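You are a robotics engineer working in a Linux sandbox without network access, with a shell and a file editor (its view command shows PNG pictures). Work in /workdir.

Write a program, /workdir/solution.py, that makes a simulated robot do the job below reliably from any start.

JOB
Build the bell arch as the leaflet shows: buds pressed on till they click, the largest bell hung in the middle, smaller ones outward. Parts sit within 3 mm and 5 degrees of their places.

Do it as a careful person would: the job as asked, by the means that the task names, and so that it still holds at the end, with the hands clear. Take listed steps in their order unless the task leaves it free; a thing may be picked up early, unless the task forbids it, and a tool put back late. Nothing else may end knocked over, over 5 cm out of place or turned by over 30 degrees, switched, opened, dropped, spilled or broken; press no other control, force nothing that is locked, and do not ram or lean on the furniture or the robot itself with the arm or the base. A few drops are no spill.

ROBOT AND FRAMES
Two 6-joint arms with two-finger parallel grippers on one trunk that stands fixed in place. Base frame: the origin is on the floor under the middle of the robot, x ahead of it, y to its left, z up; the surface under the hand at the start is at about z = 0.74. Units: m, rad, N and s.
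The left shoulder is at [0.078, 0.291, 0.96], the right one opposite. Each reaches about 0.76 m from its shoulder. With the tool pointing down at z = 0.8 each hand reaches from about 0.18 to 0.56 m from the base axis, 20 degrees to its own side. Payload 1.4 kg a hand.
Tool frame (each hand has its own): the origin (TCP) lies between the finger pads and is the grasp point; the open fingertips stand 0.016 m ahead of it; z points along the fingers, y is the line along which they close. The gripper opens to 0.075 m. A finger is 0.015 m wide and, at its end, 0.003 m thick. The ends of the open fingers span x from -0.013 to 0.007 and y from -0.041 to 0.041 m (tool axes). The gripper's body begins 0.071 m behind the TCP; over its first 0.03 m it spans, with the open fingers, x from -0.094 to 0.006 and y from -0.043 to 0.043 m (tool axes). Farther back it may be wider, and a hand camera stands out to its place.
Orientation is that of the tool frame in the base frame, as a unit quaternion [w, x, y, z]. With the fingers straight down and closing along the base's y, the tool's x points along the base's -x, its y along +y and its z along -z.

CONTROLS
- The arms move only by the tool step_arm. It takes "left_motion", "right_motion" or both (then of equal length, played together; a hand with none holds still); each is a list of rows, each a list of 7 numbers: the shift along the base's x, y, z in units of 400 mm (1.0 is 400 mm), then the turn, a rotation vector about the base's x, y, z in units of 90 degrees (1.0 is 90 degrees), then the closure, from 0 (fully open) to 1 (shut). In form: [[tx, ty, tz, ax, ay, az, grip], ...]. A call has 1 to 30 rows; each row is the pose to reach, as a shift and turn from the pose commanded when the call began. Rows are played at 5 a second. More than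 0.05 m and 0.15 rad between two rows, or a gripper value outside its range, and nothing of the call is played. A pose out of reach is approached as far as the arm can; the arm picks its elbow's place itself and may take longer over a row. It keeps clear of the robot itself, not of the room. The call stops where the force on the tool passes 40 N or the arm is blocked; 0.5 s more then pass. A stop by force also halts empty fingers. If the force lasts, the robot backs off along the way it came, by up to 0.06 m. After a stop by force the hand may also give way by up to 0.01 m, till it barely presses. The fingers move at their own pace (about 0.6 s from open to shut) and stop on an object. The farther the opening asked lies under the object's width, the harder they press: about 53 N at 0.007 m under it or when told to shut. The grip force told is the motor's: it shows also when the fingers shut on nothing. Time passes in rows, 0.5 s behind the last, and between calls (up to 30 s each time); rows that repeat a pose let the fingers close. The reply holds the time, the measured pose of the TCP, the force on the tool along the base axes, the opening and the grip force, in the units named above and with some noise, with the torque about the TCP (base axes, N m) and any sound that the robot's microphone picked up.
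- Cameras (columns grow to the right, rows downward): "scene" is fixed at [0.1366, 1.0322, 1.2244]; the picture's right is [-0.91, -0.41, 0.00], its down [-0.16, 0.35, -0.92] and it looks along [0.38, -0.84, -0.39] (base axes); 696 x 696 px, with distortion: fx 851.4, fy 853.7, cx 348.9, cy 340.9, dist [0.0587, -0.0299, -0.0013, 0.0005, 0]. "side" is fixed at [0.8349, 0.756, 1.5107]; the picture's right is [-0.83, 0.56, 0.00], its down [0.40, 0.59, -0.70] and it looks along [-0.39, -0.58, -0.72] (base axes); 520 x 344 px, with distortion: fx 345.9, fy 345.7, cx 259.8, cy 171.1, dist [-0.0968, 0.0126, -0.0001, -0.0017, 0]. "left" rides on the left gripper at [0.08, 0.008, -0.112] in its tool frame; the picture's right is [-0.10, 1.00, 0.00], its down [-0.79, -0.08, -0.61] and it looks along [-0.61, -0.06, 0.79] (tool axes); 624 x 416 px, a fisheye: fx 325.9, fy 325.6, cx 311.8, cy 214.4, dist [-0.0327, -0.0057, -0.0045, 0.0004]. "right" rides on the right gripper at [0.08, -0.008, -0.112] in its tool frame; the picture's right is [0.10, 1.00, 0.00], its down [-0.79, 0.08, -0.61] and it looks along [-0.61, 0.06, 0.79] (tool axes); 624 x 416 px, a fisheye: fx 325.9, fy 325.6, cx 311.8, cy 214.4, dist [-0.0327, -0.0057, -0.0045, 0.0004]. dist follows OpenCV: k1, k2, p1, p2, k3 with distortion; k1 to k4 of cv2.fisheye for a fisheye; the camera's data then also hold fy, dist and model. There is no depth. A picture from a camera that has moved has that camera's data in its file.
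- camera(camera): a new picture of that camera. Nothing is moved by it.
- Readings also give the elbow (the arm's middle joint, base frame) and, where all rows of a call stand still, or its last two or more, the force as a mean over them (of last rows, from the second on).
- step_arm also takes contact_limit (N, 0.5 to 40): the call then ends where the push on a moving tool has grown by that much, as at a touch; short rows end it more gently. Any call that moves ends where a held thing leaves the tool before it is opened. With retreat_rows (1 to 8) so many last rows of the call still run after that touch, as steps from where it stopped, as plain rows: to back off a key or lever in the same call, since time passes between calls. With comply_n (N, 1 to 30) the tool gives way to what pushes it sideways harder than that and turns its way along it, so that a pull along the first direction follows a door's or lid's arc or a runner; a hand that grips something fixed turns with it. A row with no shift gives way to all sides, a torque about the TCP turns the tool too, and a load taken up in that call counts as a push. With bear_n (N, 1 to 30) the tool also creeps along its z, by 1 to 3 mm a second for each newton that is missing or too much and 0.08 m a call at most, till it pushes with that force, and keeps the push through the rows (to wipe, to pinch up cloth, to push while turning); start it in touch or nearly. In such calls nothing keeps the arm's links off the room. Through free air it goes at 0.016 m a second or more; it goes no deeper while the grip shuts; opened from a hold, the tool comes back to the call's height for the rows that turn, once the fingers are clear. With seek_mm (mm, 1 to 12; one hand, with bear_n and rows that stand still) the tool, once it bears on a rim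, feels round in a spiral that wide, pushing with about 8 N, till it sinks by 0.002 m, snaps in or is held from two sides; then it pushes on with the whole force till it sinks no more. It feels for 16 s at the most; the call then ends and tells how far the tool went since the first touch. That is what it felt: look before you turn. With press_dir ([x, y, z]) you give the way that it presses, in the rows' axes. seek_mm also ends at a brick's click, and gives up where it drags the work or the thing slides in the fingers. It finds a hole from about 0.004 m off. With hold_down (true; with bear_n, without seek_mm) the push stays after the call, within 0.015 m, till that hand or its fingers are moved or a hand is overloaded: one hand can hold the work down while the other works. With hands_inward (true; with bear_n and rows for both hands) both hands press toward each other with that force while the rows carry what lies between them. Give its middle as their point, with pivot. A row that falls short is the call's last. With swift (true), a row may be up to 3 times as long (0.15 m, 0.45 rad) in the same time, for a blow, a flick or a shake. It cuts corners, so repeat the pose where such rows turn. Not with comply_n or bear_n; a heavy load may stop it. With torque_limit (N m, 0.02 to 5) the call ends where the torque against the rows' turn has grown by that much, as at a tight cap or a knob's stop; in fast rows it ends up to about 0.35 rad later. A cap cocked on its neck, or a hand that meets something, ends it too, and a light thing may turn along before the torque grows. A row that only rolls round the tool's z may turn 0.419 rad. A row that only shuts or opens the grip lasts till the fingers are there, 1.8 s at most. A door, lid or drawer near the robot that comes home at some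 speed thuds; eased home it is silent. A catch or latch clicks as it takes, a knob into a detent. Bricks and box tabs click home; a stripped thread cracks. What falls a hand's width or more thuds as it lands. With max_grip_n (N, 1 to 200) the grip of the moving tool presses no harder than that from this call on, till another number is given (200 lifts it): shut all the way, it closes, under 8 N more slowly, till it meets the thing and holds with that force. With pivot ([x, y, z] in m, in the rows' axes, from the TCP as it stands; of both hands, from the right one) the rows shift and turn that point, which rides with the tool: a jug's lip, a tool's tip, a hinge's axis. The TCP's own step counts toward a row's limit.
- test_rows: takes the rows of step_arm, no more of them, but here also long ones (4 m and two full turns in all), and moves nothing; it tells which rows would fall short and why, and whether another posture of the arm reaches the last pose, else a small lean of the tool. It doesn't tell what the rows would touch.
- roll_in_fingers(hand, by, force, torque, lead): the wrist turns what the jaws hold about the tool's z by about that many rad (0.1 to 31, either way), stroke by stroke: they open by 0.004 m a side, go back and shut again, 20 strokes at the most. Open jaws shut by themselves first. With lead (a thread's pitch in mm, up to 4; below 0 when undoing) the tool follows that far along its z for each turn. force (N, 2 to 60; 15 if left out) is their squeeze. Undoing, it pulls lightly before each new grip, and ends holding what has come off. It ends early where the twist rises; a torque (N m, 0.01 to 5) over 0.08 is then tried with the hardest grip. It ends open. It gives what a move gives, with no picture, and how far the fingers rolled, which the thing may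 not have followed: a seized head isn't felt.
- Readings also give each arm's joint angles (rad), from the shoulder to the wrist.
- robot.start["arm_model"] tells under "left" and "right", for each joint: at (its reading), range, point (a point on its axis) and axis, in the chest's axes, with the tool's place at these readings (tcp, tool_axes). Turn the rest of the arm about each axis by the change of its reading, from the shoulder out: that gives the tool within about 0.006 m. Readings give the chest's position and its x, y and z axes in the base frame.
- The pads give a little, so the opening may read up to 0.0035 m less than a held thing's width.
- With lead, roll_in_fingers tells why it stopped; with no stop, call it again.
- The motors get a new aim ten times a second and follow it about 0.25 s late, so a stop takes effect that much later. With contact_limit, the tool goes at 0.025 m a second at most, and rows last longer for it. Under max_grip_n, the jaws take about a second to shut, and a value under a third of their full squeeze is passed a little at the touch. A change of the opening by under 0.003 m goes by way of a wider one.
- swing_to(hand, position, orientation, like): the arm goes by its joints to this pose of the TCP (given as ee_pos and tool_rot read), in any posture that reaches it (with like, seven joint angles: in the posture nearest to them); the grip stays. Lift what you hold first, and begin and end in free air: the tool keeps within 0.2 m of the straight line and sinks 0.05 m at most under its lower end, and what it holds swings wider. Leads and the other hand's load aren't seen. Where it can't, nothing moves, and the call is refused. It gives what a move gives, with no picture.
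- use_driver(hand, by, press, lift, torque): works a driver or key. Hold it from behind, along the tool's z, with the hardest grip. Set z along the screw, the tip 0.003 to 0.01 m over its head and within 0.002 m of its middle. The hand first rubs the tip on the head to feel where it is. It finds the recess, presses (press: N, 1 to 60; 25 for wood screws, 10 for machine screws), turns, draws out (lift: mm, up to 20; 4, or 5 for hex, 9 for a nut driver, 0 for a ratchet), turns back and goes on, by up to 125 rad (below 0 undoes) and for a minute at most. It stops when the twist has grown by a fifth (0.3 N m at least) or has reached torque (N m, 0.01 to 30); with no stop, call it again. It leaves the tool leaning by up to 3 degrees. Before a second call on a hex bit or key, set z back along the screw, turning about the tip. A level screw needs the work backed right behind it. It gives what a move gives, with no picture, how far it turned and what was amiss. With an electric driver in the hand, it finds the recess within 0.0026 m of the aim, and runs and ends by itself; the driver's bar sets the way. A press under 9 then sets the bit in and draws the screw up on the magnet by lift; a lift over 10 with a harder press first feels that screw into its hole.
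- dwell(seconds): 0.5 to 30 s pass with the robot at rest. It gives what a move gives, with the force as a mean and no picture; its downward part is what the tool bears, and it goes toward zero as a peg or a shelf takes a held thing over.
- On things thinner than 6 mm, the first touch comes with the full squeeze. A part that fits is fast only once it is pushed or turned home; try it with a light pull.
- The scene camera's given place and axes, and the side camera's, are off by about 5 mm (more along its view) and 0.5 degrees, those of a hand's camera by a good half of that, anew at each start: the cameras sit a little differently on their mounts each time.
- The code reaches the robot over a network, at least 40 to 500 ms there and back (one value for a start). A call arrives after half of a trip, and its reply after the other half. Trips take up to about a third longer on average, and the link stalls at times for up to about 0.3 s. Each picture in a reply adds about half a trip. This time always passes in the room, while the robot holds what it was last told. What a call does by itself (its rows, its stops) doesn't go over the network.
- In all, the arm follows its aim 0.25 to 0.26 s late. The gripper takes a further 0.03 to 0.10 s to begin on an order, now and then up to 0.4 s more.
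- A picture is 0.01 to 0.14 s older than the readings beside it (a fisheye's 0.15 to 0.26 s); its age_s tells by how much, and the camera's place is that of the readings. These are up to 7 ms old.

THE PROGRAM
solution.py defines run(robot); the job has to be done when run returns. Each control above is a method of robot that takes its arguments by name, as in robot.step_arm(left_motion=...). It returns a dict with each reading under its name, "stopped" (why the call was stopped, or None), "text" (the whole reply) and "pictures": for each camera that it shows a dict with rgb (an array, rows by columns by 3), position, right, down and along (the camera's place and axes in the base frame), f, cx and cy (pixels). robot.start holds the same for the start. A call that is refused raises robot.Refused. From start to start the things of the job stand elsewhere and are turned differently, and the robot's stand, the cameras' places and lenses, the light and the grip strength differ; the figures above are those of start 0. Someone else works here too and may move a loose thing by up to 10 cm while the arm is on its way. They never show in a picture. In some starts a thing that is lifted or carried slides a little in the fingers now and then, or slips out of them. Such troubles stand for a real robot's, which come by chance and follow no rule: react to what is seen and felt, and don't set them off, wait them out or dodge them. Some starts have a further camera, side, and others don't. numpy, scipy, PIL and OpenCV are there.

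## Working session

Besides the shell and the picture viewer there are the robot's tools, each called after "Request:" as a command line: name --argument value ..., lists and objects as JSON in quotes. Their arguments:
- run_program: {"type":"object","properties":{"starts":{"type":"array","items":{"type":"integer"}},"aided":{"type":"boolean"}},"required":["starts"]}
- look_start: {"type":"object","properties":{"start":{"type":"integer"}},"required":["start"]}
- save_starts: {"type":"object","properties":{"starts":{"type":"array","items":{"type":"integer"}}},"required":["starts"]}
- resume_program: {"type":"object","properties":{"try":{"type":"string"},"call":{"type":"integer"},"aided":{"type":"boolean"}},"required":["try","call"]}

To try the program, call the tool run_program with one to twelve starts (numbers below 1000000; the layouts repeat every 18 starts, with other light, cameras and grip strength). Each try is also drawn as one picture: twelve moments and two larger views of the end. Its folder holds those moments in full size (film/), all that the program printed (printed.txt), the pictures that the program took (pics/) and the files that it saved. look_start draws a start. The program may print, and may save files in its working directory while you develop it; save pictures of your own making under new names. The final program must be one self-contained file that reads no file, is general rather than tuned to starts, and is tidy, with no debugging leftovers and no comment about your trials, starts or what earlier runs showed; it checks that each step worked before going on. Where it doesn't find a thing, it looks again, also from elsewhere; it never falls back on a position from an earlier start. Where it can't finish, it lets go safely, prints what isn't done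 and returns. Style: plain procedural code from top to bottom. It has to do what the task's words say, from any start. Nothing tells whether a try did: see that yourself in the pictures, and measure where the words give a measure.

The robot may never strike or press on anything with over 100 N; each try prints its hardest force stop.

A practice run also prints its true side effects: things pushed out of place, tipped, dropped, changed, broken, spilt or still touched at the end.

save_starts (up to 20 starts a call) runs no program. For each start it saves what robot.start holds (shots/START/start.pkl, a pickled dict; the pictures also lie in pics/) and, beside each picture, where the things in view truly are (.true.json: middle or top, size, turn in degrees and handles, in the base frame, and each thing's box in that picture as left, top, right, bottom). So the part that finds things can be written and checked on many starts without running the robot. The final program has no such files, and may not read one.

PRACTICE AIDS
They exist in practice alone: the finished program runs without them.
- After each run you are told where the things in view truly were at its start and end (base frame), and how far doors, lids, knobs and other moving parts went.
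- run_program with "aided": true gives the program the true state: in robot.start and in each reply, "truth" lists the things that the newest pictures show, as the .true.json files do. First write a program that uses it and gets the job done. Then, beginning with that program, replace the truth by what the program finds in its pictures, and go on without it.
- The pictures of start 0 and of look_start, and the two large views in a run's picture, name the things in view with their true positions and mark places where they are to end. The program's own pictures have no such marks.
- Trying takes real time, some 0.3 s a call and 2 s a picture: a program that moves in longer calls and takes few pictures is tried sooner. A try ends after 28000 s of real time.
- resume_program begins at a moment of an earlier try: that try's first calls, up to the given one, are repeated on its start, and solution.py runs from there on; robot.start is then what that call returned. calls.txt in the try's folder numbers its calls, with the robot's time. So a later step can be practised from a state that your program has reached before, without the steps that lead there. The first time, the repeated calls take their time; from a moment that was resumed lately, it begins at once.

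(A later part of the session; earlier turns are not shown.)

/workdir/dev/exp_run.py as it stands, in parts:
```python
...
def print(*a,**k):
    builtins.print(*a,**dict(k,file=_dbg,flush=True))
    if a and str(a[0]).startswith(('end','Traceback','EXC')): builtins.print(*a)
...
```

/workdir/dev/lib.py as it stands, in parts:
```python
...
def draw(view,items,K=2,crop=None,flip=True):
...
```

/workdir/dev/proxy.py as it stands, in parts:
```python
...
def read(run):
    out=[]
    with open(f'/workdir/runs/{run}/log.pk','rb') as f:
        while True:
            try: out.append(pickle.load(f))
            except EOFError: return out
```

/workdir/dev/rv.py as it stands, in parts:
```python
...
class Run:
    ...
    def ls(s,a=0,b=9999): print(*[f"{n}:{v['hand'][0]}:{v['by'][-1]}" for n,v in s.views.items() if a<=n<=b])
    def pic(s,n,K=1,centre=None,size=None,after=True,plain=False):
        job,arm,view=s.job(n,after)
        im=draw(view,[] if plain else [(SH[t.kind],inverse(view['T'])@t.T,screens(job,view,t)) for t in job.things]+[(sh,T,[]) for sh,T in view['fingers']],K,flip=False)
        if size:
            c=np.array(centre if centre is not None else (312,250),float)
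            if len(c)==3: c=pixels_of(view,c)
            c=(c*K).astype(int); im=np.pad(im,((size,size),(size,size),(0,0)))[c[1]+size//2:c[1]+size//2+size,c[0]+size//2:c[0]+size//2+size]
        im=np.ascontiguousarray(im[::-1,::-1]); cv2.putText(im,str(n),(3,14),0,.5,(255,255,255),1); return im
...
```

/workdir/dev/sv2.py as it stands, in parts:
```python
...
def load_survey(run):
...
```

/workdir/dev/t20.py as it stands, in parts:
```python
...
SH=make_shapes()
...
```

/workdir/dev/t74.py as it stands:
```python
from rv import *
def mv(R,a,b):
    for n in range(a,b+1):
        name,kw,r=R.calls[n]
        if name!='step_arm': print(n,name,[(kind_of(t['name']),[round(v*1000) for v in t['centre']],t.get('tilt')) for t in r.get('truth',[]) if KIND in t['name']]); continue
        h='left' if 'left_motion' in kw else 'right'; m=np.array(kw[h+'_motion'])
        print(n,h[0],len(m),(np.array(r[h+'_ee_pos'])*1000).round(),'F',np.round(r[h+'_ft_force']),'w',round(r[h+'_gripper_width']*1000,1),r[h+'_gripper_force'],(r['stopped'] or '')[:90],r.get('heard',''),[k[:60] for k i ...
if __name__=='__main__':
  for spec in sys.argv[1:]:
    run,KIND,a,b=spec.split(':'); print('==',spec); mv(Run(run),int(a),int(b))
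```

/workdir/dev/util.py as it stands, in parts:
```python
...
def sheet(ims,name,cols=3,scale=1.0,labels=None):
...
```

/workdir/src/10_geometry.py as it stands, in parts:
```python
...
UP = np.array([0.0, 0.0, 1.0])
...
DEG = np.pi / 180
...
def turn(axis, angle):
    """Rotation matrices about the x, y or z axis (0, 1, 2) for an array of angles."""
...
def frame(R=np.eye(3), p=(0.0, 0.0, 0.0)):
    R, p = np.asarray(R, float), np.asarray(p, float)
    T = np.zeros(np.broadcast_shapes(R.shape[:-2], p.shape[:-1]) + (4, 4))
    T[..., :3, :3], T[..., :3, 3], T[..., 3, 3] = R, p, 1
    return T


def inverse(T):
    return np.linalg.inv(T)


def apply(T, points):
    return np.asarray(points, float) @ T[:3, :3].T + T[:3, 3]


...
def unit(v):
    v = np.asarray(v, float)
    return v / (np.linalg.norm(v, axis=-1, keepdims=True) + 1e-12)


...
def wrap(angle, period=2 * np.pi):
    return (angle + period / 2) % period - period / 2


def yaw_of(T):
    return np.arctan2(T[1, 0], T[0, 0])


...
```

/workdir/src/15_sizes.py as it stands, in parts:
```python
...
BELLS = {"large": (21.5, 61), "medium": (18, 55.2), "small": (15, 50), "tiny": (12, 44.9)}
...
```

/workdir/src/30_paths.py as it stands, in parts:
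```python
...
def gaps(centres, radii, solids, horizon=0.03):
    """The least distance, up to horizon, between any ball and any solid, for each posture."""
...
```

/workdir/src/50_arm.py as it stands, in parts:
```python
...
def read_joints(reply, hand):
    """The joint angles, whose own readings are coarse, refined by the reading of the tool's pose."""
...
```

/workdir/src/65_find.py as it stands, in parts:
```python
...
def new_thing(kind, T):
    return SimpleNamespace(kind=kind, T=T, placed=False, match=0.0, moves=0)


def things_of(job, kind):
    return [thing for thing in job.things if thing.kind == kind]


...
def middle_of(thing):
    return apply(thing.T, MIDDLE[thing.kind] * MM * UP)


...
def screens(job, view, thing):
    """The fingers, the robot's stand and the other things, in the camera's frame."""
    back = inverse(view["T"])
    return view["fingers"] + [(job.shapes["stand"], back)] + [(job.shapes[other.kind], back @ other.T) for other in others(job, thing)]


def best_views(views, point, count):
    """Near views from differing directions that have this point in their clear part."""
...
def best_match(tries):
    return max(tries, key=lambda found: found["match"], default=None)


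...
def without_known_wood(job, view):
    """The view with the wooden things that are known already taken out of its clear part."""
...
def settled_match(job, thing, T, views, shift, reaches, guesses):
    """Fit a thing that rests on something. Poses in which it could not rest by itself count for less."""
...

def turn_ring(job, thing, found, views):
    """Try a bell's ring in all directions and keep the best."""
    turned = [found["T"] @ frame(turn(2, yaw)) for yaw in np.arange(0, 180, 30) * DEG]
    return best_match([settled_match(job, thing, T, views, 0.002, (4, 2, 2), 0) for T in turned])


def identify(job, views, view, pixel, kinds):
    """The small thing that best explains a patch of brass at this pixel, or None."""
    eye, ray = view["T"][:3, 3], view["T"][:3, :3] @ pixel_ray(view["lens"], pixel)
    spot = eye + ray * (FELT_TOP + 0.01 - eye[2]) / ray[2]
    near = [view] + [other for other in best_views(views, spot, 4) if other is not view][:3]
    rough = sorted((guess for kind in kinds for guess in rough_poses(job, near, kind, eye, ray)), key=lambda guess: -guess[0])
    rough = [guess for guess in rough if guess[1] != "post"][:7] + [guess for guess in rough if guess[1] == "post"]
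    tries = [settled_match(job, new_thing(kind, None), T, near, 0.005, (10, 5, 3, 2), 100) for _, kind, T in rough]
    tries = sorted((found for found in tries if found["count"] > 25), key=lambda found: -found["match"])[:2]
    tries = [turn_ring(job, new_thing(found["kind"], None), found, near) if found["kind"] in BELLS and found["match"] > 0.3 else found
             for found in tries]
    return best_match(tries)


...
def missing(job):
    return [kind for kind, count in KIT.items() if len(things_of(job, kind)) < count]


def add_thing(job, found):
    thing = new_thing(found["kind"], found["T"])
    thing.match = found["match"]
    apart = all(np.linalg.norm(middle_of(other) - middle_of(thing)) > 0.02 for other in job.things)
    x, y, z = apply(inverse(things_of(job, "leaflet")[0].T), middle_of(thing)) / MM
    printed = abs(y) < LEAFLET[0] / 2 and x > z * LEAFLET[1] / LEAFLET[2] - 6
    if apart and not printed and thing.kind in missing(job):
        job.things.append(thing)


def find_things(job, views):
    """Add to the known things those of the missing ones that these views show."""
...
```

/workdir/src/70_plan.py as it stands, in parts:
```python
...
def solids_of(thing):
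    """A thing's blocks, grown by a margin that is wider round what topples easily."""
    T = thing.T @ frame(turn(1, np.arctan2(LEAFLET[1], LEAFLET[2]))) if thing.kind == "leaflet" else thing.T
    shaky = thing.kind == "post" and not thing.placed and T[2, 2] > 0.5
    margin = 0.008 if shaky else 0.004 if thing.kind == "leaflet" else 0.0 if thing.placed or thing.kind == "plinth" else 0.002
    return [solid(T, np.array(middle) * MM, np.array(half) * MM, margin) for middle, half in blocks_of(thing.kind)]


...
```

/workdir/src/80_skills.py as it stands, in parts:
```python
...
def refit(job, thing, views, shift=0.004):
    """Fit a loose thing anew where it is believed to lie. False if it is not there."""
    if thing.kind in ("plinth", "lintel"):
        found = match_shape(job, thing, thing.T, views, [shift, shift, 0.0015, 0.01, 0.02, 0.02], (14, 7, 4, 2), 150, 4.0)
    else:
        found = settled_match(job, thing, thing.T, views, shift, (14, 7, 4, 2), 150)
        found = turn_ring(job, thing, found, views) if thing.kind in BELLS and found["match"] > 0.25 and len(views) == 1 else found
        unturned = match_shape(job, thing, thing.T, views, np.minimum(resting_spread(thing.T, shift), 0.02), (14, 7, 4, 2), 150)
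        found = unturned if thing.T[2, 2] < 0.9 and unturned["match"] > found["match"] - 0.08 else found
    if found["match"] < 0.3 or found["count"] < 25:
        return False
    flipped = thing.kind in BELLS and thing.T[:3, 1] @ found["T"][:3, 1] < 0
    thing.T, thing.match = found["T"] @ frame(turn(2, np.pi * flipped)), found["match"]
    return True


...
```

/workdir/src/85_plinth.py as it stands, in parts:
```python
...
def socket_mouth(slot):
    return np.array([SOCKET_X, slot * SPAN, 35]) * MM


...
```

```bash
cd /workdir/dev; cat > t82.py <<'E'
from sv2 import *
job,views,truth=load_survey(sys.argv[1])
find_things(job,views); job.things=[t for t in job.things if not (t.kind=='post' and t.T[2,2]<.9)]
vs=[without_known_wood(job,v) for v in views]
near=best_views(vs,np.array([.61,.22,.768]),4); print([ [k for k,v in enumerate(vs) if v is n][0] for n in near])
near2=best_views(vs,np.array([.662,.219,.807]),4); print([ [k for k,v in enumerate(vs) if v is n][0] for n in near2])
for nr in near,near2:
  for tilt in (35,41,46,50):
    for yaw in (-5,0,5):
        R=turn(2,yaw*DEG)@turn(1,tilt*DEG); T=frame(R,np.array([.614,.219,.761])-R@(0.0235*UP))
        f=settled_match(job,new_thing('post',None),T,nr,.005,(10,5,3,2),100); g=settled_match(job,new_thing('post',None),T,nr,.005,(24,12,6,3,2),300)
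        print(tilt,yaw,*[(round(f['match'],2),f['count'],(f['T'][:3,3]*1000).round().tolist(),round(np.arccos(f['T'][2,2])/DEG,1)) for f in(f,g)])
t=new_thing('post',g['T']); 
sheet([draw(v,[(SH['post'],inverse(v['T'])@t.T,screens(job,v,t))],3,450) for v in near2],'a',4,1)
E
python t82.py 012_start31
```

```text
[1, 9, 2, 6]
[1, 9, 2, 4]
35 -5 (0.55, 492, [598.0, 219.0, 748.0], np.float64(46.9)) (0.55, 488, [598.0, 219.0, 748.0], np.float64(46.9))
35 0 (0.55, 492, [598.0, 219.0, 748.0], np.float64(46.8)) (0.55, 497, [598.0, 219.0, 748.0], np.float64(46.9))
35 5 (0.43, 494, [596.0, 222.0, 750.0], np.float64(46.6)) (0.56, 491, [598.0, 219.0, 748.0], np.float64(46.8))
41 -5 (0.55, 490, [598.0, 219.0, 747.0], np.float64(46.9)) (0.55, 486, [598.0, 219.0, 747.0], np.float64(46.9))
41 0 (0.55, 492, [599.0, 219.0, 747.0], np.float64(46.9)) (0.55, 492, [598.0, 219.0, 747.0], np.float64(46.9))
41 5 (0.56, 490, [598.0, 219.0, 747.0], np.float64(46.8)) (0.55, 489, [598.0, 219.0, 747.0], np.float64(46.8))
46 -5 (0.55, 485, [599.0, 219.0, 747.0], np.float64(46.9)) (0.55, 483, [599.0, 219.0, 747.0], np.float64(46.9))
46 0 (0.55, 491, [599.0, 219.0, 747.0], np.float64(46.9)) (0.55, 486, [599.0, 219.0, 747.0], np.float64(46.9))
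46 5 (0.55, 486, [599.0, 219.0, 747.0], np.float64(46.9)) (0.55, 482, [599.0, 219.0, 747.0], np.float64(46.9))
50 -5 (0.55, 482, [599.0, 219.0, 746.0], np.float64(46.9)) (0.55, 483, [599.0, 219.0, 746.0], np.float64(46.9))
50 0 (0.55, 488, [599.0, 219.0, 746.0], np.float64(46.9)) (0.55, 484, [599.0, 219.0, 746.0], np.float64(46.9))
50 5 (0.55, 487, [599.0, 219.0, 746.0], np.float64(46.9)) (0.55, 488, [599.0, 219.0, 746.0], np.float64(46.9))
35 -5 (0.55, 444, [599.0, 220.0, 748.0], np.float64(46.9)) (0.55, 441, [598.0, 220.0, 748.0], np.float64(46.8))
35 0 (0.55, 446, [599.0, 219.0, 748.0], np.float64(46.8)) (0.55, 446, [599.0, 220.0, 748.0], np.float64(46.8))
35 5 (0.55, 445, [598.0, 220.0, 748.0], np.float64(46.8)) (0.55, 444, [598.0, 220.0, 748.0], np.float64(46.8))
41 -5 (0.55, 442, [599.0, 220.0, 747.0], np.float64(46.8)) (0.55, 443, [599.0, 220.0, 747.0], np.float64(46.8))
41 0 (0.55, 445, [599.0, 220.0, 747.0], np.float64(46.8)) (0.55, 442, [599.0, 220.0, 747.0], np.float64(46.9))
41 5 (0.55, 438, [599.0, 220.0, 747.0], np.float64(46.8)) (0.54, 442, [599.0, 220.0, 747.0], np.float64(46.8))
46 -5 (0.54, 438, [599.0, 220.0, 747.0], np.float64(46.8)) (0.55, 435, [599.0, 219.0, 747.0], np.float64(46.9))
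46 0 (0.55, 446, [599.0, 220.0, 747.0], np.float64(46.8)) (0.54, 438, [599.0, 220.0, 747.0], np.float64(46.8))
46 5 (0.55, 438, [599.0, 220.0, 747.0], np.float64(46.8)) (0.55, 441, [599.0, 220.0, 747.0], np.float64(46.8))
50 -5 (0.54, 436, [599.0, 219.0, 746.0], np.float64(46.8)) (0.54, 436, [599.0, 219.0, 746.0], np.float64(46.8))
50 0 (0.55, 445, [599.0, 219.0, 746.0], np.float64(46.9)) (0.55, 440, [599.0, 219.0, 746.0], np.float64(46.8))
50 5 (0.55, 443, [599.0, 220.0, 746.0], np.float64(46.8)) (0.55, 440, [599.0, 220.0, 746.0], np.float64(46.8))
```

View /workdir/tmp/a.png

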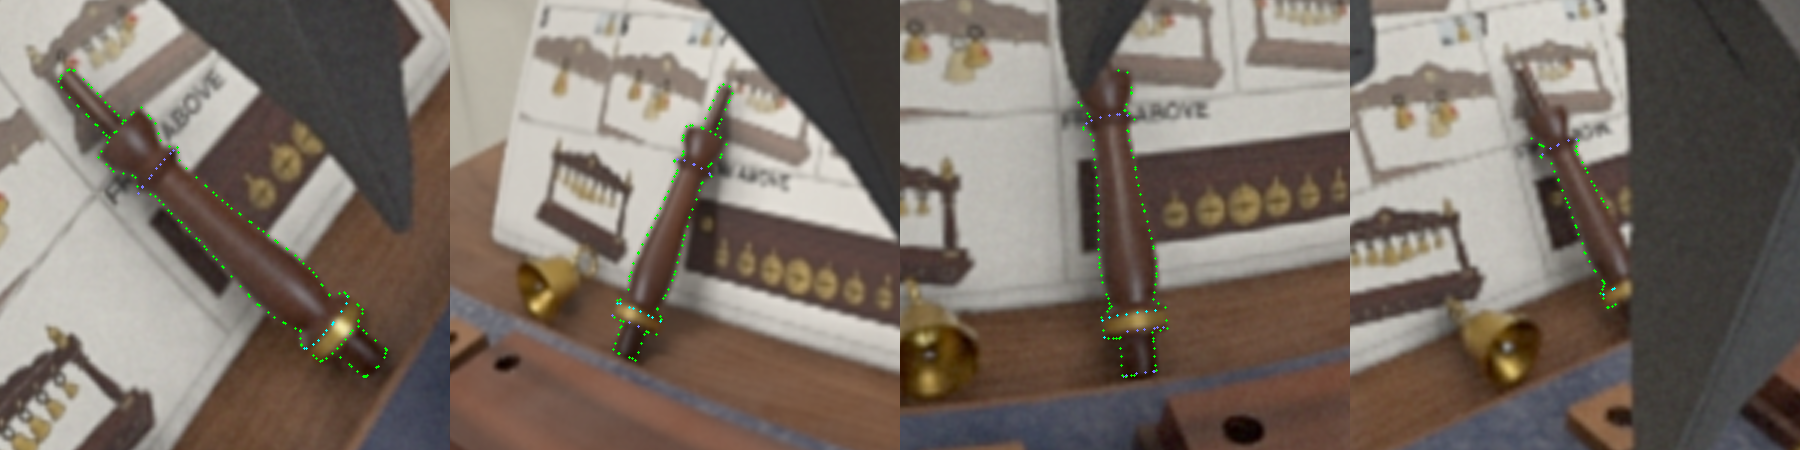

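```bash
cd /workdir && python - <<'E'
import re
p='src/65_find.py'; s=open(p).read()
s=s.replace('''def turn_ring(job, thing, found, views):
    """Try a bell's ring in all directions and keep the best."""
    turned = [found["T"] @ frame(turn(2, yaw)) for yaw in np.arange(0, 180, 30) * DEG]
    return best_match([settled_match(job, thing, T, views, 0.002, (4, 2, 2), 0) for T in turned])
''','''def polish(job, thing, found, views):
    """Try a bell's ring in all directions, or a post slid along itself, and keep the best."""
    if thing.kind in BELLS:
        return best_match([settled_match(job, thing, found["T"] @ frame(turn(2, yaw)), views, 0.002, (4, 2, 2), 0) for yaw in np.arange(0, 180, 30) * DEG])
    slid = [found["T"] @ frame(p=by * UP) for by in (-0.006, 0, 0.006) if thing.kind == "post" and found["T"][2, 2] < 0.95]
    return best_match([found] + [settled_match(job, thing, T, views, 0.005, (16, 8, 4, 2), 200) for T in slid])
''')
s=s.replace('''    tries = sorted((found for found in tries if found["count"] > 25), key=lambda found: -found["match"])[:2]
    tries = [turn_ring(job, new_thing(found["kind"], None), found, near) if found["kind"] in BELLS and found["match"] > 0.3 else found
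             for found in tries]
    return best_match(tries)
''','''    tries = sorted((found for found in tries if found["count"] > (80 if found["kind"] == "post" else 25)), key=lambda found: -found["match"])
    return best_match([polish(job, new_thing(found["kind"], None), found, near) if found["match"] > 0.25 else found for found in tries[:2]])
''')
s=s.replace('''    thing = new_thing(found["kind"], found["T"])
    thing.match = found["match"]
    apart = all(np.linalg.norm(middle_of(other) - middle_of(thing)) > 0.02 for other in job.things)
''','''    """Take a fit for a thing, unless it lies where another is, in the plinth or in the print of the leaflet."""
    thing = new_thing(found["kind"], found["T"])
    thing.match = found["match"]
    apart = all(np.linalg.norm(middle_of(other) - middle_of(thing)) > 0.02 for other in job.things)
    buried = any(gaps(apply(thing.T, job.shapes[thing.kind]["core"])[None], 0.0, solids_of(plinth))[0] < -0.007 for plinth in things_of(job, "plinth"))
''')
s=s.replace("if apart and not printed and thing.kind in missing(job):","if apart and not buried and not printed and thing.kind in missing(job):")
open(p,'w').write(s)
p='src/80_skills.py'; s=open(p).read()
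s=s.replace("found = turn_ring(job, thing, found, views) if thing.kind in BELLS and found","found = polish(job, thing, found, views) if found")
open(p,'w').write(s)
E
grep -n "turn_ring" src/*.py; cd dev; (python sv2.py 012_start31 010_start13 012_start18 012_start19 012_start20 012_start22 012_start23 012_start25 009_start11 009_start1 > ../tmp/d1.txt 2>&1 &) ; python sv2.py 012_start26 012_start29 012_start32 012_start34 012_start35 010_start12 010_start3 010_start6 010_start7 010_start2 > ../tmp/d2.txt 2>&1; sleep 20; cat ../tmp/d1.txt ../tmp/d2.txt
```

```text
012_start31 16s lea0 pli66 lin72 pos58 med56 bud65 tin60 tin58 sma56 med60 lar58 bud61 sma57 pos55 MISSING 
010_start13 14s lea0 pli65 lin72 pos59 med50 bud63 tin60 tin58 sma56 med61 lar57 bud61 sma53 pos52 MISSING 
012_start18 13s lea0 pli70 lin69 pos61 pos60 sma53 med57 tin51 bud59 lar60 bud57 tin51 med55[!d7 t104/106 y0] sma54 MISSING 
012_start19 12s lea0 pli74 lin64 pos62 pos59 sma57 bud62 med60 tin60 lar60 med62 tin61 bud58 sma56 MISSING 
012_start20 16s lea0 pli57 lin68 pos56 pos52 med55 tin55 med57 sma60 bud50 sma51 bud51 tin58 lar51 MISSING 
012_start22 13s lea0 pli67 lin60 pos60 pos61 tin53 med54 tin56 lar59[!d7 t0/0 y2] sma56 bud65 sma52 bud58 med61 MISSING 
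012_start23 13s lea0[!d9000 t0/0 y-6] pli68 lin69 pos67 pos60 lar60 tin58 bud66 bud61 med62 tin58 sma61 sma52 med60 MISSING 
012_start25 16s lea0 pli61 lin70 pos63 pos54 sma59 bud66 bud67 lar61 med58 tin58 med64 tin61 MISSING ['small']
009_start11 21s lea0 pli72 lin66 med60 sma58 tin56 bud57 med59 lar62 bud50 sma60 tin59 pos51 pos41 MISSING 
009_start1 16s lea0 pli67 lin63 pos56 pos55 sma53 bud58 med55 lar54 tin56 tin58 med58 sma53 bud51 MISSING 
012_start26 20s lea0 pli74 lin67 pos64 tin53 med57 tin55 bud54 lar58 sma56 bud60 med55 sma51 pos40 MISSING 
012_start29 18s lea0 pli75 lin62 pos56 med58 tin53 sma56 bud61 bud57 tin56 lar60 med57 sma63 pos41 MISSING 
012_start32 13s lea0 pli57 lin57 pos63 pos62 bud58 tin59 sma54 tin63 lar54 med56 sma58 med59 bud57[!d23 t0/0 y0] MISSING 
012_start34 15s lea0 pli70 lin67 pos58 tin53 lar59 med52 med53[!d1 t0/0 y9] bud54 bud58 sma56 tin63 sma59 pos44 MISSING 
012_start35 17s lea0 pli77 lin68 pos54 pos57 bud57 tin62 sma50 med62 med59 sma61 bud62 tin63 lar46 MISSING 
010_start12 14s lea0 pli65 lin65 pos60 pos58 med57 sma55 lar59 tin54 bud62 bud62 tin59 sma55 med54 MISSING 
010_start3 18s lea0 pli69 lin68 pos60 lar53 tin60 bud61 med59 sma54 bud61 sma62 med61 tin63 pos43 MISSING 
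010_start6 12s lea0[!d6 t0/0 y-1] pli72 lin69 pos68 pos57 sma61 bud64 tin57 tin56 bud63 sma62 lar59 med68 med60 MISSING 
010_start7 13s lea0 pli61 lin69 pos64 pos55 sma56 bud65 bud61 med61 lar66 tin57 med50 tin60 sma63 MISSING 
010_start2 14s lea0 pli65 lin72 pos62 pos58 med60 sma51 tin56 med59 sma58 bud58 bud52 tin59 lar58 MISSING 
```

```bash
cd /workdir && for s in 29 23; do echo == $s; sed -n '1,/lintel/p' runs/012_start$s/dbg.txt | cut -c1-150; done; grep -h "lower" runs/012_start*/dbg.txt | awk '{print $2,$3,$4}' | sort | uniq -c | sort -rn | head -20
```

```text
== 29
found [('lea', 0), ('pli', 75), ('lin', 62), ('pos', 56), ('med', 58), ('tin', 53), ('sma', 56), ('bud', 61), ('bud', 57), ('tin', 56), ('lar', 60), (
#28 t48 r114 post goal 1 left pin 20 p0.0 m0.1 from [531. 204. 821.]
  take [ 0.3  0.1 -0.8] 8.6 0.56
  lower 0 0 True [ 2.1 -0.9  8.6] [-1.2  0.4  0.1] []
  home 0.4 [ 0.8 -1.8 -0.4] [ 5.2 -1.7  5. ]
  home -0.9 [ 0.8 -0.5  0.9] [ 2.2 -1.   9.5]
  down 1.5
  check post 0.59 188 [-0.8  0.4  2. ] [ 0.4  0.2 -0. ]
#64 t117 r222 post rest right belly 114 p0.0 m1.1 from [ 639. -188.  754.]
  take [-1.8 -0.1 -1.6] 25.4 0.41
#86 t160 r276 post goal -1 right belly 72 p0.0 m0.5 from [ 386. -228.  776.]
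  take [ 0.4 -1.3  0.1] 25.0 0.72
  lower 0 0 False [-3.7 -2.7  0.8] [-1.8 -2.1  6.6] []
  lower -1 0 False [-2.9 -3.2  0.4] [-1.6  0.1  7.6] []
  lower 1 0 False [-1.8 -2.7  1. ] [-2.2 -1.8  7.4] []
  lower 0 0 False [-3.9 -1.7  1.9] [-3.2 -0.9  7.5] []
  lower 0 1 False [-1.5 -2.   0.7] [-1.7 -0.9  7.6] []
  lower 0 -1 False [-2.3 -2.7  1.5] [-1.2 -1.   6.9] []
  lower -2 0 False [-3.2 -1.1  1.2] [-2.2  0.2  6.2] []
  lower 2 0 False [-2.9 -2.8  0.7] [-1.1 -1.7  6.1] []
  lower 1 1 False [-4.8 -1.3  1.3] [-3.3 -1.1  5.8] []
  lower -1 -1 False [-3.7 -0.6  1.4] [-1.8 -0.6  7.6] []
  lower 1 -1 False [-4.7 -0.4  0.7] [-3.6 -0.8  4.7] []
  lower -1 1 False [-3.1 -2.9  0.6] [ 0.3 -0.9  6.4] []
  failed 0.025 []
#225 t366 r597 post goal -1 right belly 65 p0.0 m0.7 from [ 386. -231.  777.]
  take [-2.4 -0.7 -0.7] 25.4 0.72
  lower 0 0 False [-2.6 -2.6  1.6] [-3.2 -1.9  7.6] []
  lower -1 0 True [ 0.3 -0.   4.4] [-1.1  1.3  1.1] []
  home 0.4 [-0.1 -0.4 -0.4] [ 1.3 -1.3  1.9]
  home -0.5 [-0.8 -0.3  0.5] [-1.4 -1.1  5.4]
  down -0.1
  check post 0.78 177 [-0.2 -2.   0.1] [ 0.2 -0.3 -0. ]
#271 t437 r691 lintel rest left crest 0 p0.0 m0.6 from [259.   6. 777.]
== 23
found [('lea', 0), ('pli', 68), ('lin', 69), ('pos', 67), ('pos', 60), ('lar', 60), ('tin', 58), ('bud', 66), ('bud', 61), ('med', 62), ('tin', 58), (
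#28 t43 r110 small rest right ring 40 p0.0 m0.5 from [633. -33. 771.]
  take [-2.6 -1.  -9.1] 21.1 0.66
#55 t98 r178 post goal 1 left pin 27 p0.0 m0.2 from [474. 353. 839.]
  take [-0.7  0.5  0.1] 8.6 0.64
  lower 0 0 False [-5.1  0.4 -1.7] [-8.8  1.7  4.6] []
  lower -1 0 False [-1.1  1.2 -0.6] [-10.1   0.9   4.7] []
  lower 1 0 False [ 0.4  0.7 -0.8] [-8.   0.1  4.5] []
  lower 0 0 False [-3.5  1.   0.1] [-9.3 -0.5  5.3] []
  lower 0 1 True [ 3.3 -0.4  4.6] [-4.2  1.5 -1.4] []
  home 2.2 [ 3.1 -0.3 -2.2] [ 6.3 -0.7  3.3]
  home 1.5 [ 3.  -0.3 -1.5] [ 6.2 -1.1  5.3]
  down 2.8
  check post 0.63 197 [-1.8  0.7  3.3] [0.6 0.5 0. ]
#121 t183 r306 post goal -1 left belly 58 p0.0 m0.5 from [ 399. -322.  839.]
  take [ 0.3 -0.7 -0.4] 25.4 0.72
  lower 0 0 False [-5.5  2.7  0.5] [-4.6  2.7  5.1] []
  lower -1 0 False [-1.3  1.2  2.2] [-1.5  2.1  4.1] []
  lower 1 0 False [-0.9  2.   1.6] [-1.7  1.5  3.5] []
  lower 0 0 False [-2.9  1.2  2.7] [-4.5  4.9  3. ] []
  lower 0 1 False [-2.9  1.6  2.1] [-1.2  0.4  3.3] []
  lower 0 -1 False [-0.3  1.2  2.8] [-4.7  3.2  3.4] []
  lower -2 0 True [ 1.9 -0.1  4.1] [-1.3  1.9  3.9] []
  home -2.9 [ 0.6 -1.9  2.9] [-0.2 -0.5  3.4]
  home -3.7 [ 0.5 -0.3  3.7] [-1.4  0.5  4.3]
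  down 0.1
  check post 0.75 202 [-2.3  4.2  0.7] [-0.3  0.2 -0. ]
#218 t306 r511 lintel rest left crest 0 p0.0 m0.3 from [376. 136. 774.]
     43 0 0 True
     19 0 0 False
     10 -1 0 True
      6 -1 0 False
      4 1 0 False
      2 1 0 True
      2 0 1 False
      2 0 -1 False
      1 2 0 False
      1 1 1 False
      1 1 -1 False
      1 0 1 True
      1 -2 0 True
      1 -2 0 False
      1 -1 1 False
      1 -1 -1 False
```

```bash
cd /workdir/dev; cat > t83.py <<'E'
from rv import *
R=Run(sys.argv[1]); a,b=int(sys.argv[2]),int(sys.argv[3]); ims=[]
for n in R.views:
    if a<=n<=b and R.views[n]['by'][-1]=='line_up':
        job,arm,view=R.job(n,True); P=things_of(job,'plinth')[0].T; peg=arm.held.T
        loc=apply(inverse(P),peg[:3,3])*1000; slot=np.sign(loc[1]); d=P[:3,:3]@(loc-socket_mouth(slot)*1000)
        tp=[t for t in R.truth(n) if 'post' in t['name']]; tp=min(tp,key=lambda t:np.linalg.norm(t['centre']-peg[:3,3])); pl=[t for t in R.truth(n) if 'plinth' in t['name']][0]
        print(n,'peg-socket',d.round(1),'axis',(peg[:2,2]/DEG).round(1),'mid err',((apply(peg,.08925*UP)-tp['centre'])*1000).round(1),tp['tilt'],'plinth err',((apply(P,.0175*UP)-pl['centre'])*1000).round(1),round(wrap(yaw_of(P)/DEG-90-pl['yaw'],180),1),'m',round(arm.held.match,2),'ray',unit(peg[:3,3]-view['T'][:3,3]).round(2), 'q',(arm.read/DEG).round())
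        ims.append(R.pic(n,5,peg[:3,3],440))
sheet(ims[:8],'a',4,1)
E
python t83.py 012_start29 95 265
```

```text
100 peg-socket [ 1.8 -4.  25.9] axis [0.4 0. ] mid err [-1.5  0.2  4.9] 1 plinth err [-2.   2.3  6.3] -0.1 m 0.66 ray [ 0.55  0.84 -0.04] q [ 12.  21. 140. -49.  36.  19.]
104 peg-socket [ 3.4 -2.5  7.7] axis [0.4 0.4] mid err [-2.6  2.9  5. ] 0 plinth err [-3.2  4.7  6.4] 0.1 m 0.65 ray [ 0.54  0.84 -0.04] q [ 13.  25. 141. -54.  36.  19.]
114 peg-socket [-0.5 -2.7  5.7] axis [1.2 1.7] mid err [-3.3  2.   3.9] 2 plinth err [-2.3  5.   7.4] 0.0 m 0.63 ray [ 0.55  0.84 -0.03] q [ 13.  26. 142. -57.  35.  18.]
117 peg-socket [0.6 0.4 7.5] axis [ 0.2 -0.7] mid err [-2.2 -0.3  6.1] 1 plinth err [-1.3  4.5  7. ] -0.1 m 0.66 ray [0.53 0.85 0.01] q [ 12.  27. 142. -61.  37.  17.]
128 peg-socket [2.1 0.1 4.7] axis [-1.  -0.2] mid err [-2.4  2.9  6.3] 1 plinth err [-1.4  6.9  7.3] -0.0 m 0.65 ray [0.55 0.84 0.02] q [ 13.  28. 143. -64.  35.  17.]
136 peg-socket [3.3 1.8 7.4] axis [-0.4 -0.2] mid err [-1.7 -0.1  6.6] 0 plinth err [-1.6  5.5  7.7] -0.1 m 0.66 ray [0.54 0.84 0.01] q [ 13.  28. 142. -63.  36.  17.]
143 peg-socket [-0.9  0.3  3. ] axis [ 0.2 -0.6] mid err [-1.8 -0.2  5.7] 0 plinth err [-1.5  5.4  7.2] -0.1 m 0.65 ray [0.54 0.84 0.01] q [ 13.  29. 143. -64.  37.  16.]
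154 peg-socket [ 3.  -0.7  4. ] axis [-0.8 -0.3] mid err [-1.5  1.9  7. ] 1 plinth err [-1.7  5.9  8. ] -0.0 m 0.66 ray [0.55 0.84 0.02] q [ 13.  29. 143. -65.  36.  17.]
160 peg-socket [-0.  -0.3  6.6] axis [-0.6 -0.5] mid err [-0.9 -0.2  8. ] 0 plinth err [0.7 4.9 7.6] -0.4 m 0.66 ray [0.54 0.84 0.02] q [ 13.  28. 143. -64.  37.  17.]
172 peg-socket [5.2 2.  3.8] axis [-1.1 -0.5] mid err [-2.7  2.   5.4] 1 plinth err [-3.   4.7  7.7] 0.1 m 0.64 ray [0.56 0.83 0.03] q [ 13.  30. 143. -67.  35.  16.]
181 peg-socket [1.  2.2 7.1] axis [-0.  -0.2] mid err [-2.1 -1.1  6.2] 0 plinth err [-1.3  5.1  7.3] -0.1 m 0.66 ray [0.54 0.84 0.02] q [ 13.  28. 142. -63.  37.  17.]
189 peg-socket [0.5 0.3 5.7] axis [-0.6  0.1] mid err [-1.3  1.   6.4] 0 plinth err [0.2 4.5 7.5] -0.2 m 0.65 ray [0.55 0.83 0.02] q [ 13.  28. 143. -64.  36.  17.]
198 peg-socket [ 4.2 -0.1  5.3] axis [-0.8 -0.9] mid err [-1.3 -0.4  6.2] 1 plinth err [0.  5.1 7. ] -0.3 m 0.69 ray [0.54 0.84 0.04] q [ 12.  30. 142. -67.  38.  16.]
207 peg-socket [ 2.8 -2.7  7.2] axis [-0.6 -0.4] mid err [-1.9  2.5  6.8] 0 plinth err [-1.6  7.7  7.7] 0.1 m 0.68 ray [0.55 0.84 0.03] q [ 13.  29. 143. -65.  37.  16.]
240 peg-socket [ 1.8 -3.6 26.1] axis [-0.7 -0.6] mid err [-1.   1.1  3.1] 1 plinth err [-1.6  1.6  3.8] -0.3 m 0.65 ray [ 0.23  0.96 -0.14] q [  8.  23. 123. -12.  54.  45.]
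244 peg-socket [ 3.4 -2.8  8.7] axis [-0.  -0.4] mid err [-2.5  3.5  3.5] 0 plinth err [-4.   4.7  3.9] 0.2 m 0.64 ray [ 0.22  0.96 -0.15] q [  9.  27. 123. -15.  54.  45.]
246 peg-socket [2.5 2.4 5.7] axis [ 0.  -0.6] mid err [-2.5  2.9  3.6] 1 plinth err [-4.2  4.3  4. ] 0.1 m 0.65 ray [ 0.22  0.97 -0.14] q [  9.  27. 123. -16.  54.  44.]
256 peg-socket [-1.9 -3.4  5.9] axis [2.  3.7] mid err [-1.6  0.9  3.8] 5 plinth err [-2.3  2.6  4.4] -0.1 m 0.62 ray [ 0.22  0.96 -0.15] q [  9.  27. 123. -16.  53.  44.]
259 peg-socket [ 5.1 -1.1 11.5] axis [ 0.9 -0. ] mid err [-1.5  1.   3.9] 1 plinth err [-2.3  3.1  4.6] -0.1 m 0.64 ray [ 0.21  0.97 -0.09] q [  8.  28. 123. -20.  57.  42.]
```

View /workdir/tmp/a.png

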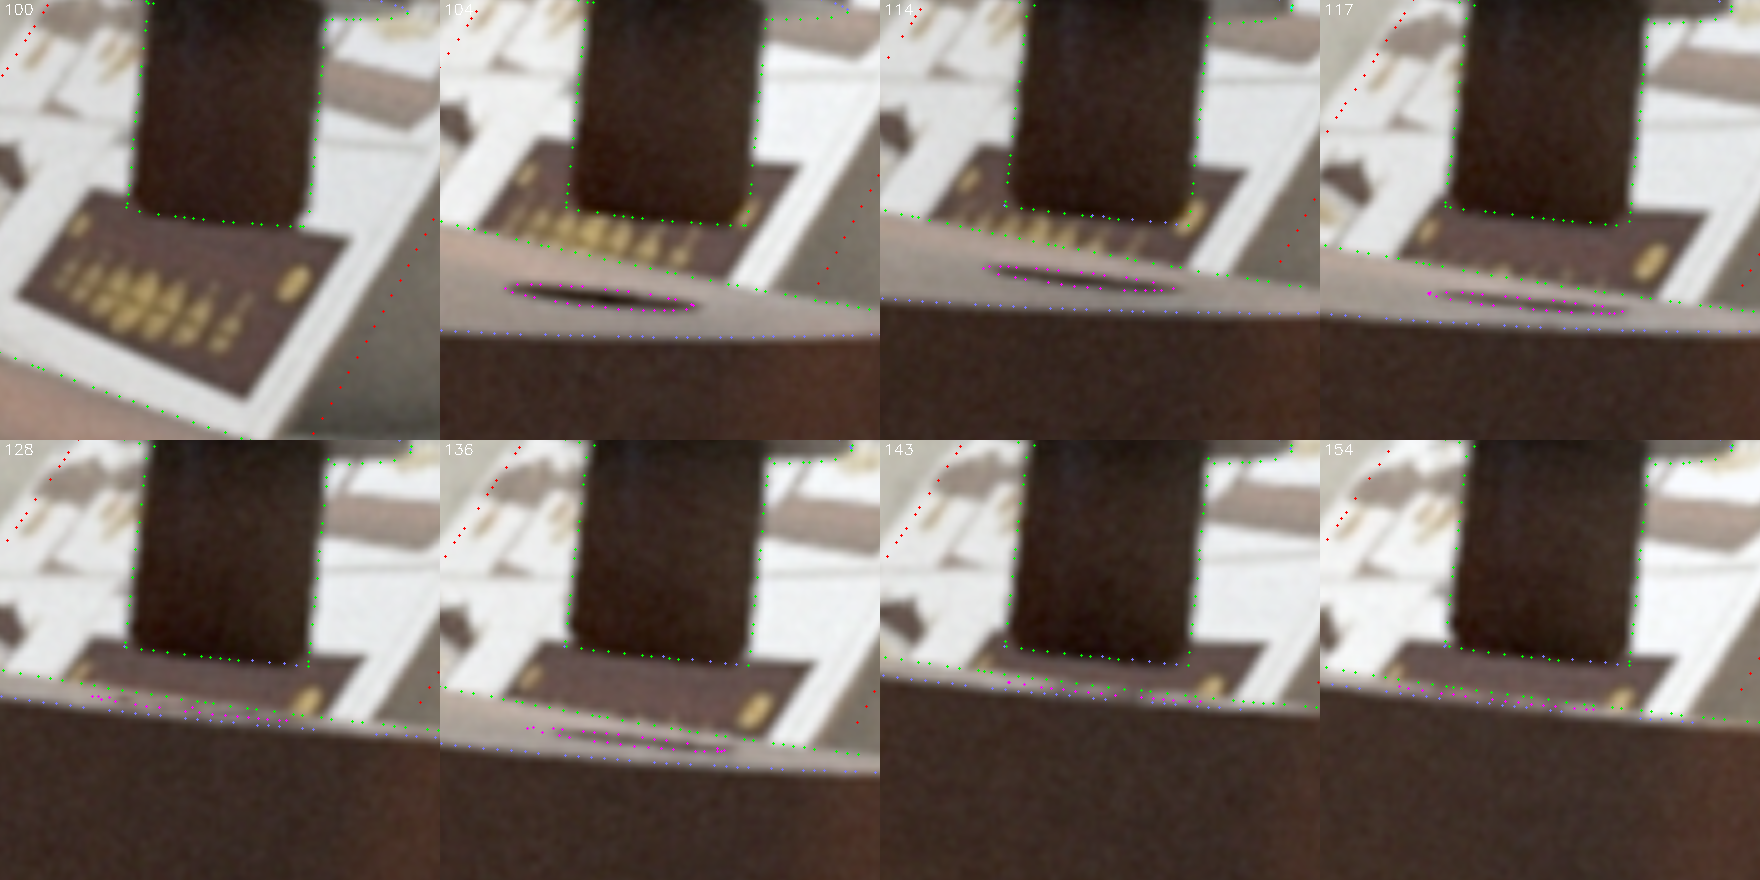

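```bash
cd /workdir && python - <<'E'
import glob,re,collections
D=collections.defaultdict(list)
for f in sorted(glob.glob('runs/01[02]_*/dbg.txt')):
    cur=None
    for l in open(f):
        m=re.match(r'#\d+ t\d+ r\d+ (\w+) goal (-?\d) (\w+) (\w+) (-?\d+) p(\S+)',l)
        if l.startswith('#'):
            cur=None
            if m and m[1] in('post','bud','lintel'): cur=[f[5:-8].replace('_start','/'),'']; D[(m[1],m[4],int(m[5]))].append(cur)
        elif cur and l.startswith('  lower'): cur[1]+='T' if 'True' in l else 'f'
for k in sorted(D): print(k,' '.join(v[1] if len(v[1])<3 else v[0]+':'+v[1] for v in D[k] if v[1]))
E
```

```text
('bud', 'base', 20) fT
('bud', 'base', 30) T T TT T T T T fT T T T T T T T T T T T T T fT T fT T T T T T T
('bud', 'base', 40) T T fT
('bud', 'side', 72) T
('lintel', 'hooks', 16) T T T
('lintel', 'hooks', 28) fT T T
('lintel', 'hooks', 35) T T T T T 012/19:ffT 012/22:ffT fT T T T
('post', 'belly', 58) T T T fT T T fT T 012/23:ffffffT T T
('post', 'belly', 65) fT T fT
('post', 'belly', 72) T 012/29:ffffffffffff
('post', 'pin', -43) 010/0:ffTTT
('post', 'pin', 10) 010/3:fffffT fT
('post', 'pin', 20) fT T fT T fT T T T T 012/32:fffT T T T
('post', 'pin', 27) T T T 012/23:ffffT
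```

```bash
cd /workdir/dev; cat > t84.py <<'E'
from rv import *
import collections
for run in sorted(glob.glob('../runs/012_*')):
    R=Run(os.path.basename(run)); 
    for n,(name,kw,r) in R.calls.items():
        ks=[k for k in r if ' hand ' in k]
        if name=='step_arm' and (ks or r['stopped']):
            h='left' if 'left_motion' in kw else 'right'; k=min([k for k in R.views if k>n]+[max(R.views)]); k0=max([k for k in R.views if k<n]+[2])
            print(run[-2:],n,h[0],len(kw[h+'_motion']),R.views[k0]['by'][-1],'>',R.views[k]['by'][-1],(read_joints(r,h)/DEG).round().astype(int),(r['stopped'] or '')[:60],[(k[:45],str(r[k])[:70]) for k in ks])
E
python t84.py
```

```text
18 219 l 14 do_move > look_at [-20   7 108  42   4  17] stopped in row 11 (left hand): the held thing left the tool; []
20 227 l 2 set_down > set_down [ -3  19 153 -22 -48 -53] stopped in row 2 (left hand): the force on the tool passed i []
20 407 r 30 do_move > look_at [22 40 75 60 12 39] stopped in row 11 (right hand): the held thing left the tool []
20 493 l 30 do_move > look_at [10  8 96 34  2 25] stopped in row 30 (left hand): the held thing left the tool; []
22 194 l 25 do_move > look_at [-48  36  73  40  -9 -18] stopped in row 9 (left hand): the held thing left the tool;  []
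25 431 l 11 do_move > set_down [ 22   7  73  87 -36 -67]  [('left hand out of reach, approached as far as ', 'row 1 (row 1: joint 4 at its end (1 is at the shoulder); short by 0.00')]
32 702 l 23 do_move > look_at [ 1 25 57 71 24 -2] stopped in row 5 (left hand): the held thing left the tool;  []
32 754 l 30 do_move > look_at [ 27  10 141 -14  -8   0] stopped in row 24 (left hand): the held thing left the tool; []
32 799 l 6 take > do_move [ 41  53  83  65 -23  45] stopped in row 6 (left hand): the held thing left the tool;  []
```

```bash
cd /workdir/dev; grep -n "^#2[0-9][0-9] " ../runs/012_start20/dbg.txt | head; python t74.py 012_start20:bud:215:231; cat > t85.py <<'E'
from rv import *
R=Run('012_start20'); R.ls(205,235)
ns=[n for n in R.views if 215<=n<=232]
sheet([R.pic(n,1) for n in ns],'a',3,1)
E
python t85.py
```

```text
32:#205 t365 r569 bud rest left side 65 p13.5 m0.9 from [292. 243. 769.]
34:#230 t417 r642 bud goal -1 left base 30 p0.0 m0.2 from [338. 177. 777.]
38:#257 t458 r721 large rest left skirt 142 p0.0 m1.4 from [457. 691. 752.]
41:#281 t513 r784 large rest left skirt 128 p0.0 m1.4 from [456. 691. 760.]
== 012_start20:bud:215:231
215 l 3 [288. 238. 780.] F [-3.  6. 10.] w 39.6 0.1   
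216 l 3 [288. 238. 780.] F [-2.  6. 10.] w 39.6 0.7   
217 l 2 [286. 238. 778.] F [-2.  4.  8.] w 20.7 53.8   
218 l 2 [286. 238. 778.] F [-1.  4.  8.] w 20.7 54.6   
219 l 6 [279. 246. 808.] F [ 3. -0. -2.] w 20.7 54.3   
220 camera [('bud', [474, 35, 961], 0), ('bud', [280, 256, 797], 89)]
221 l 30 [322. 261. 886.] F [ 1. -1. -3.] w 20.7 53.8   
222 l 20 [332. 194. 791.] F [-2.  2.  1.] w 20.7 54.0   
223 camera [('bud', [474, 35, 961], 0), ('bud', [338, 184, 797], 15)]
224 l 3 [329. 183. 777.] F [-0.  4.  9.] w 20.7 54.2   
225 l 3 [329. 184. 778.] F [-0.  1.  1.] w 20.7 54.2   
226 l 4 [329. 184. 775.] F [-9.  8. 32.] w 20.7 54.2   
227 l 2 [333. 184. 777.] F [-1. -1.  4.] w 26.3 0.0 stopped in row 2 (left hand): the force on the tool passed its limit at 40 N (the readings  
228 l 2 [333. 185. 778.] F [-1. -0.  2.] w 40.0 0.0   
229 l 5 [321. 220. 804.] F [-0. -2. -3.] w 40.0 0.1   
230 camera [('bud', [474, 35, 961], 0), ('bud', [335, 181, 778], 0)]
231 l 9 [305. 198. 856.] F [ 0.  2. -2.] w 40.0 0.1   
205:r:set_down 208:l:take 210:l:take 220:l:do_move 223:l:set_down 230:l:set_down 232:l:take 235:l:take
```

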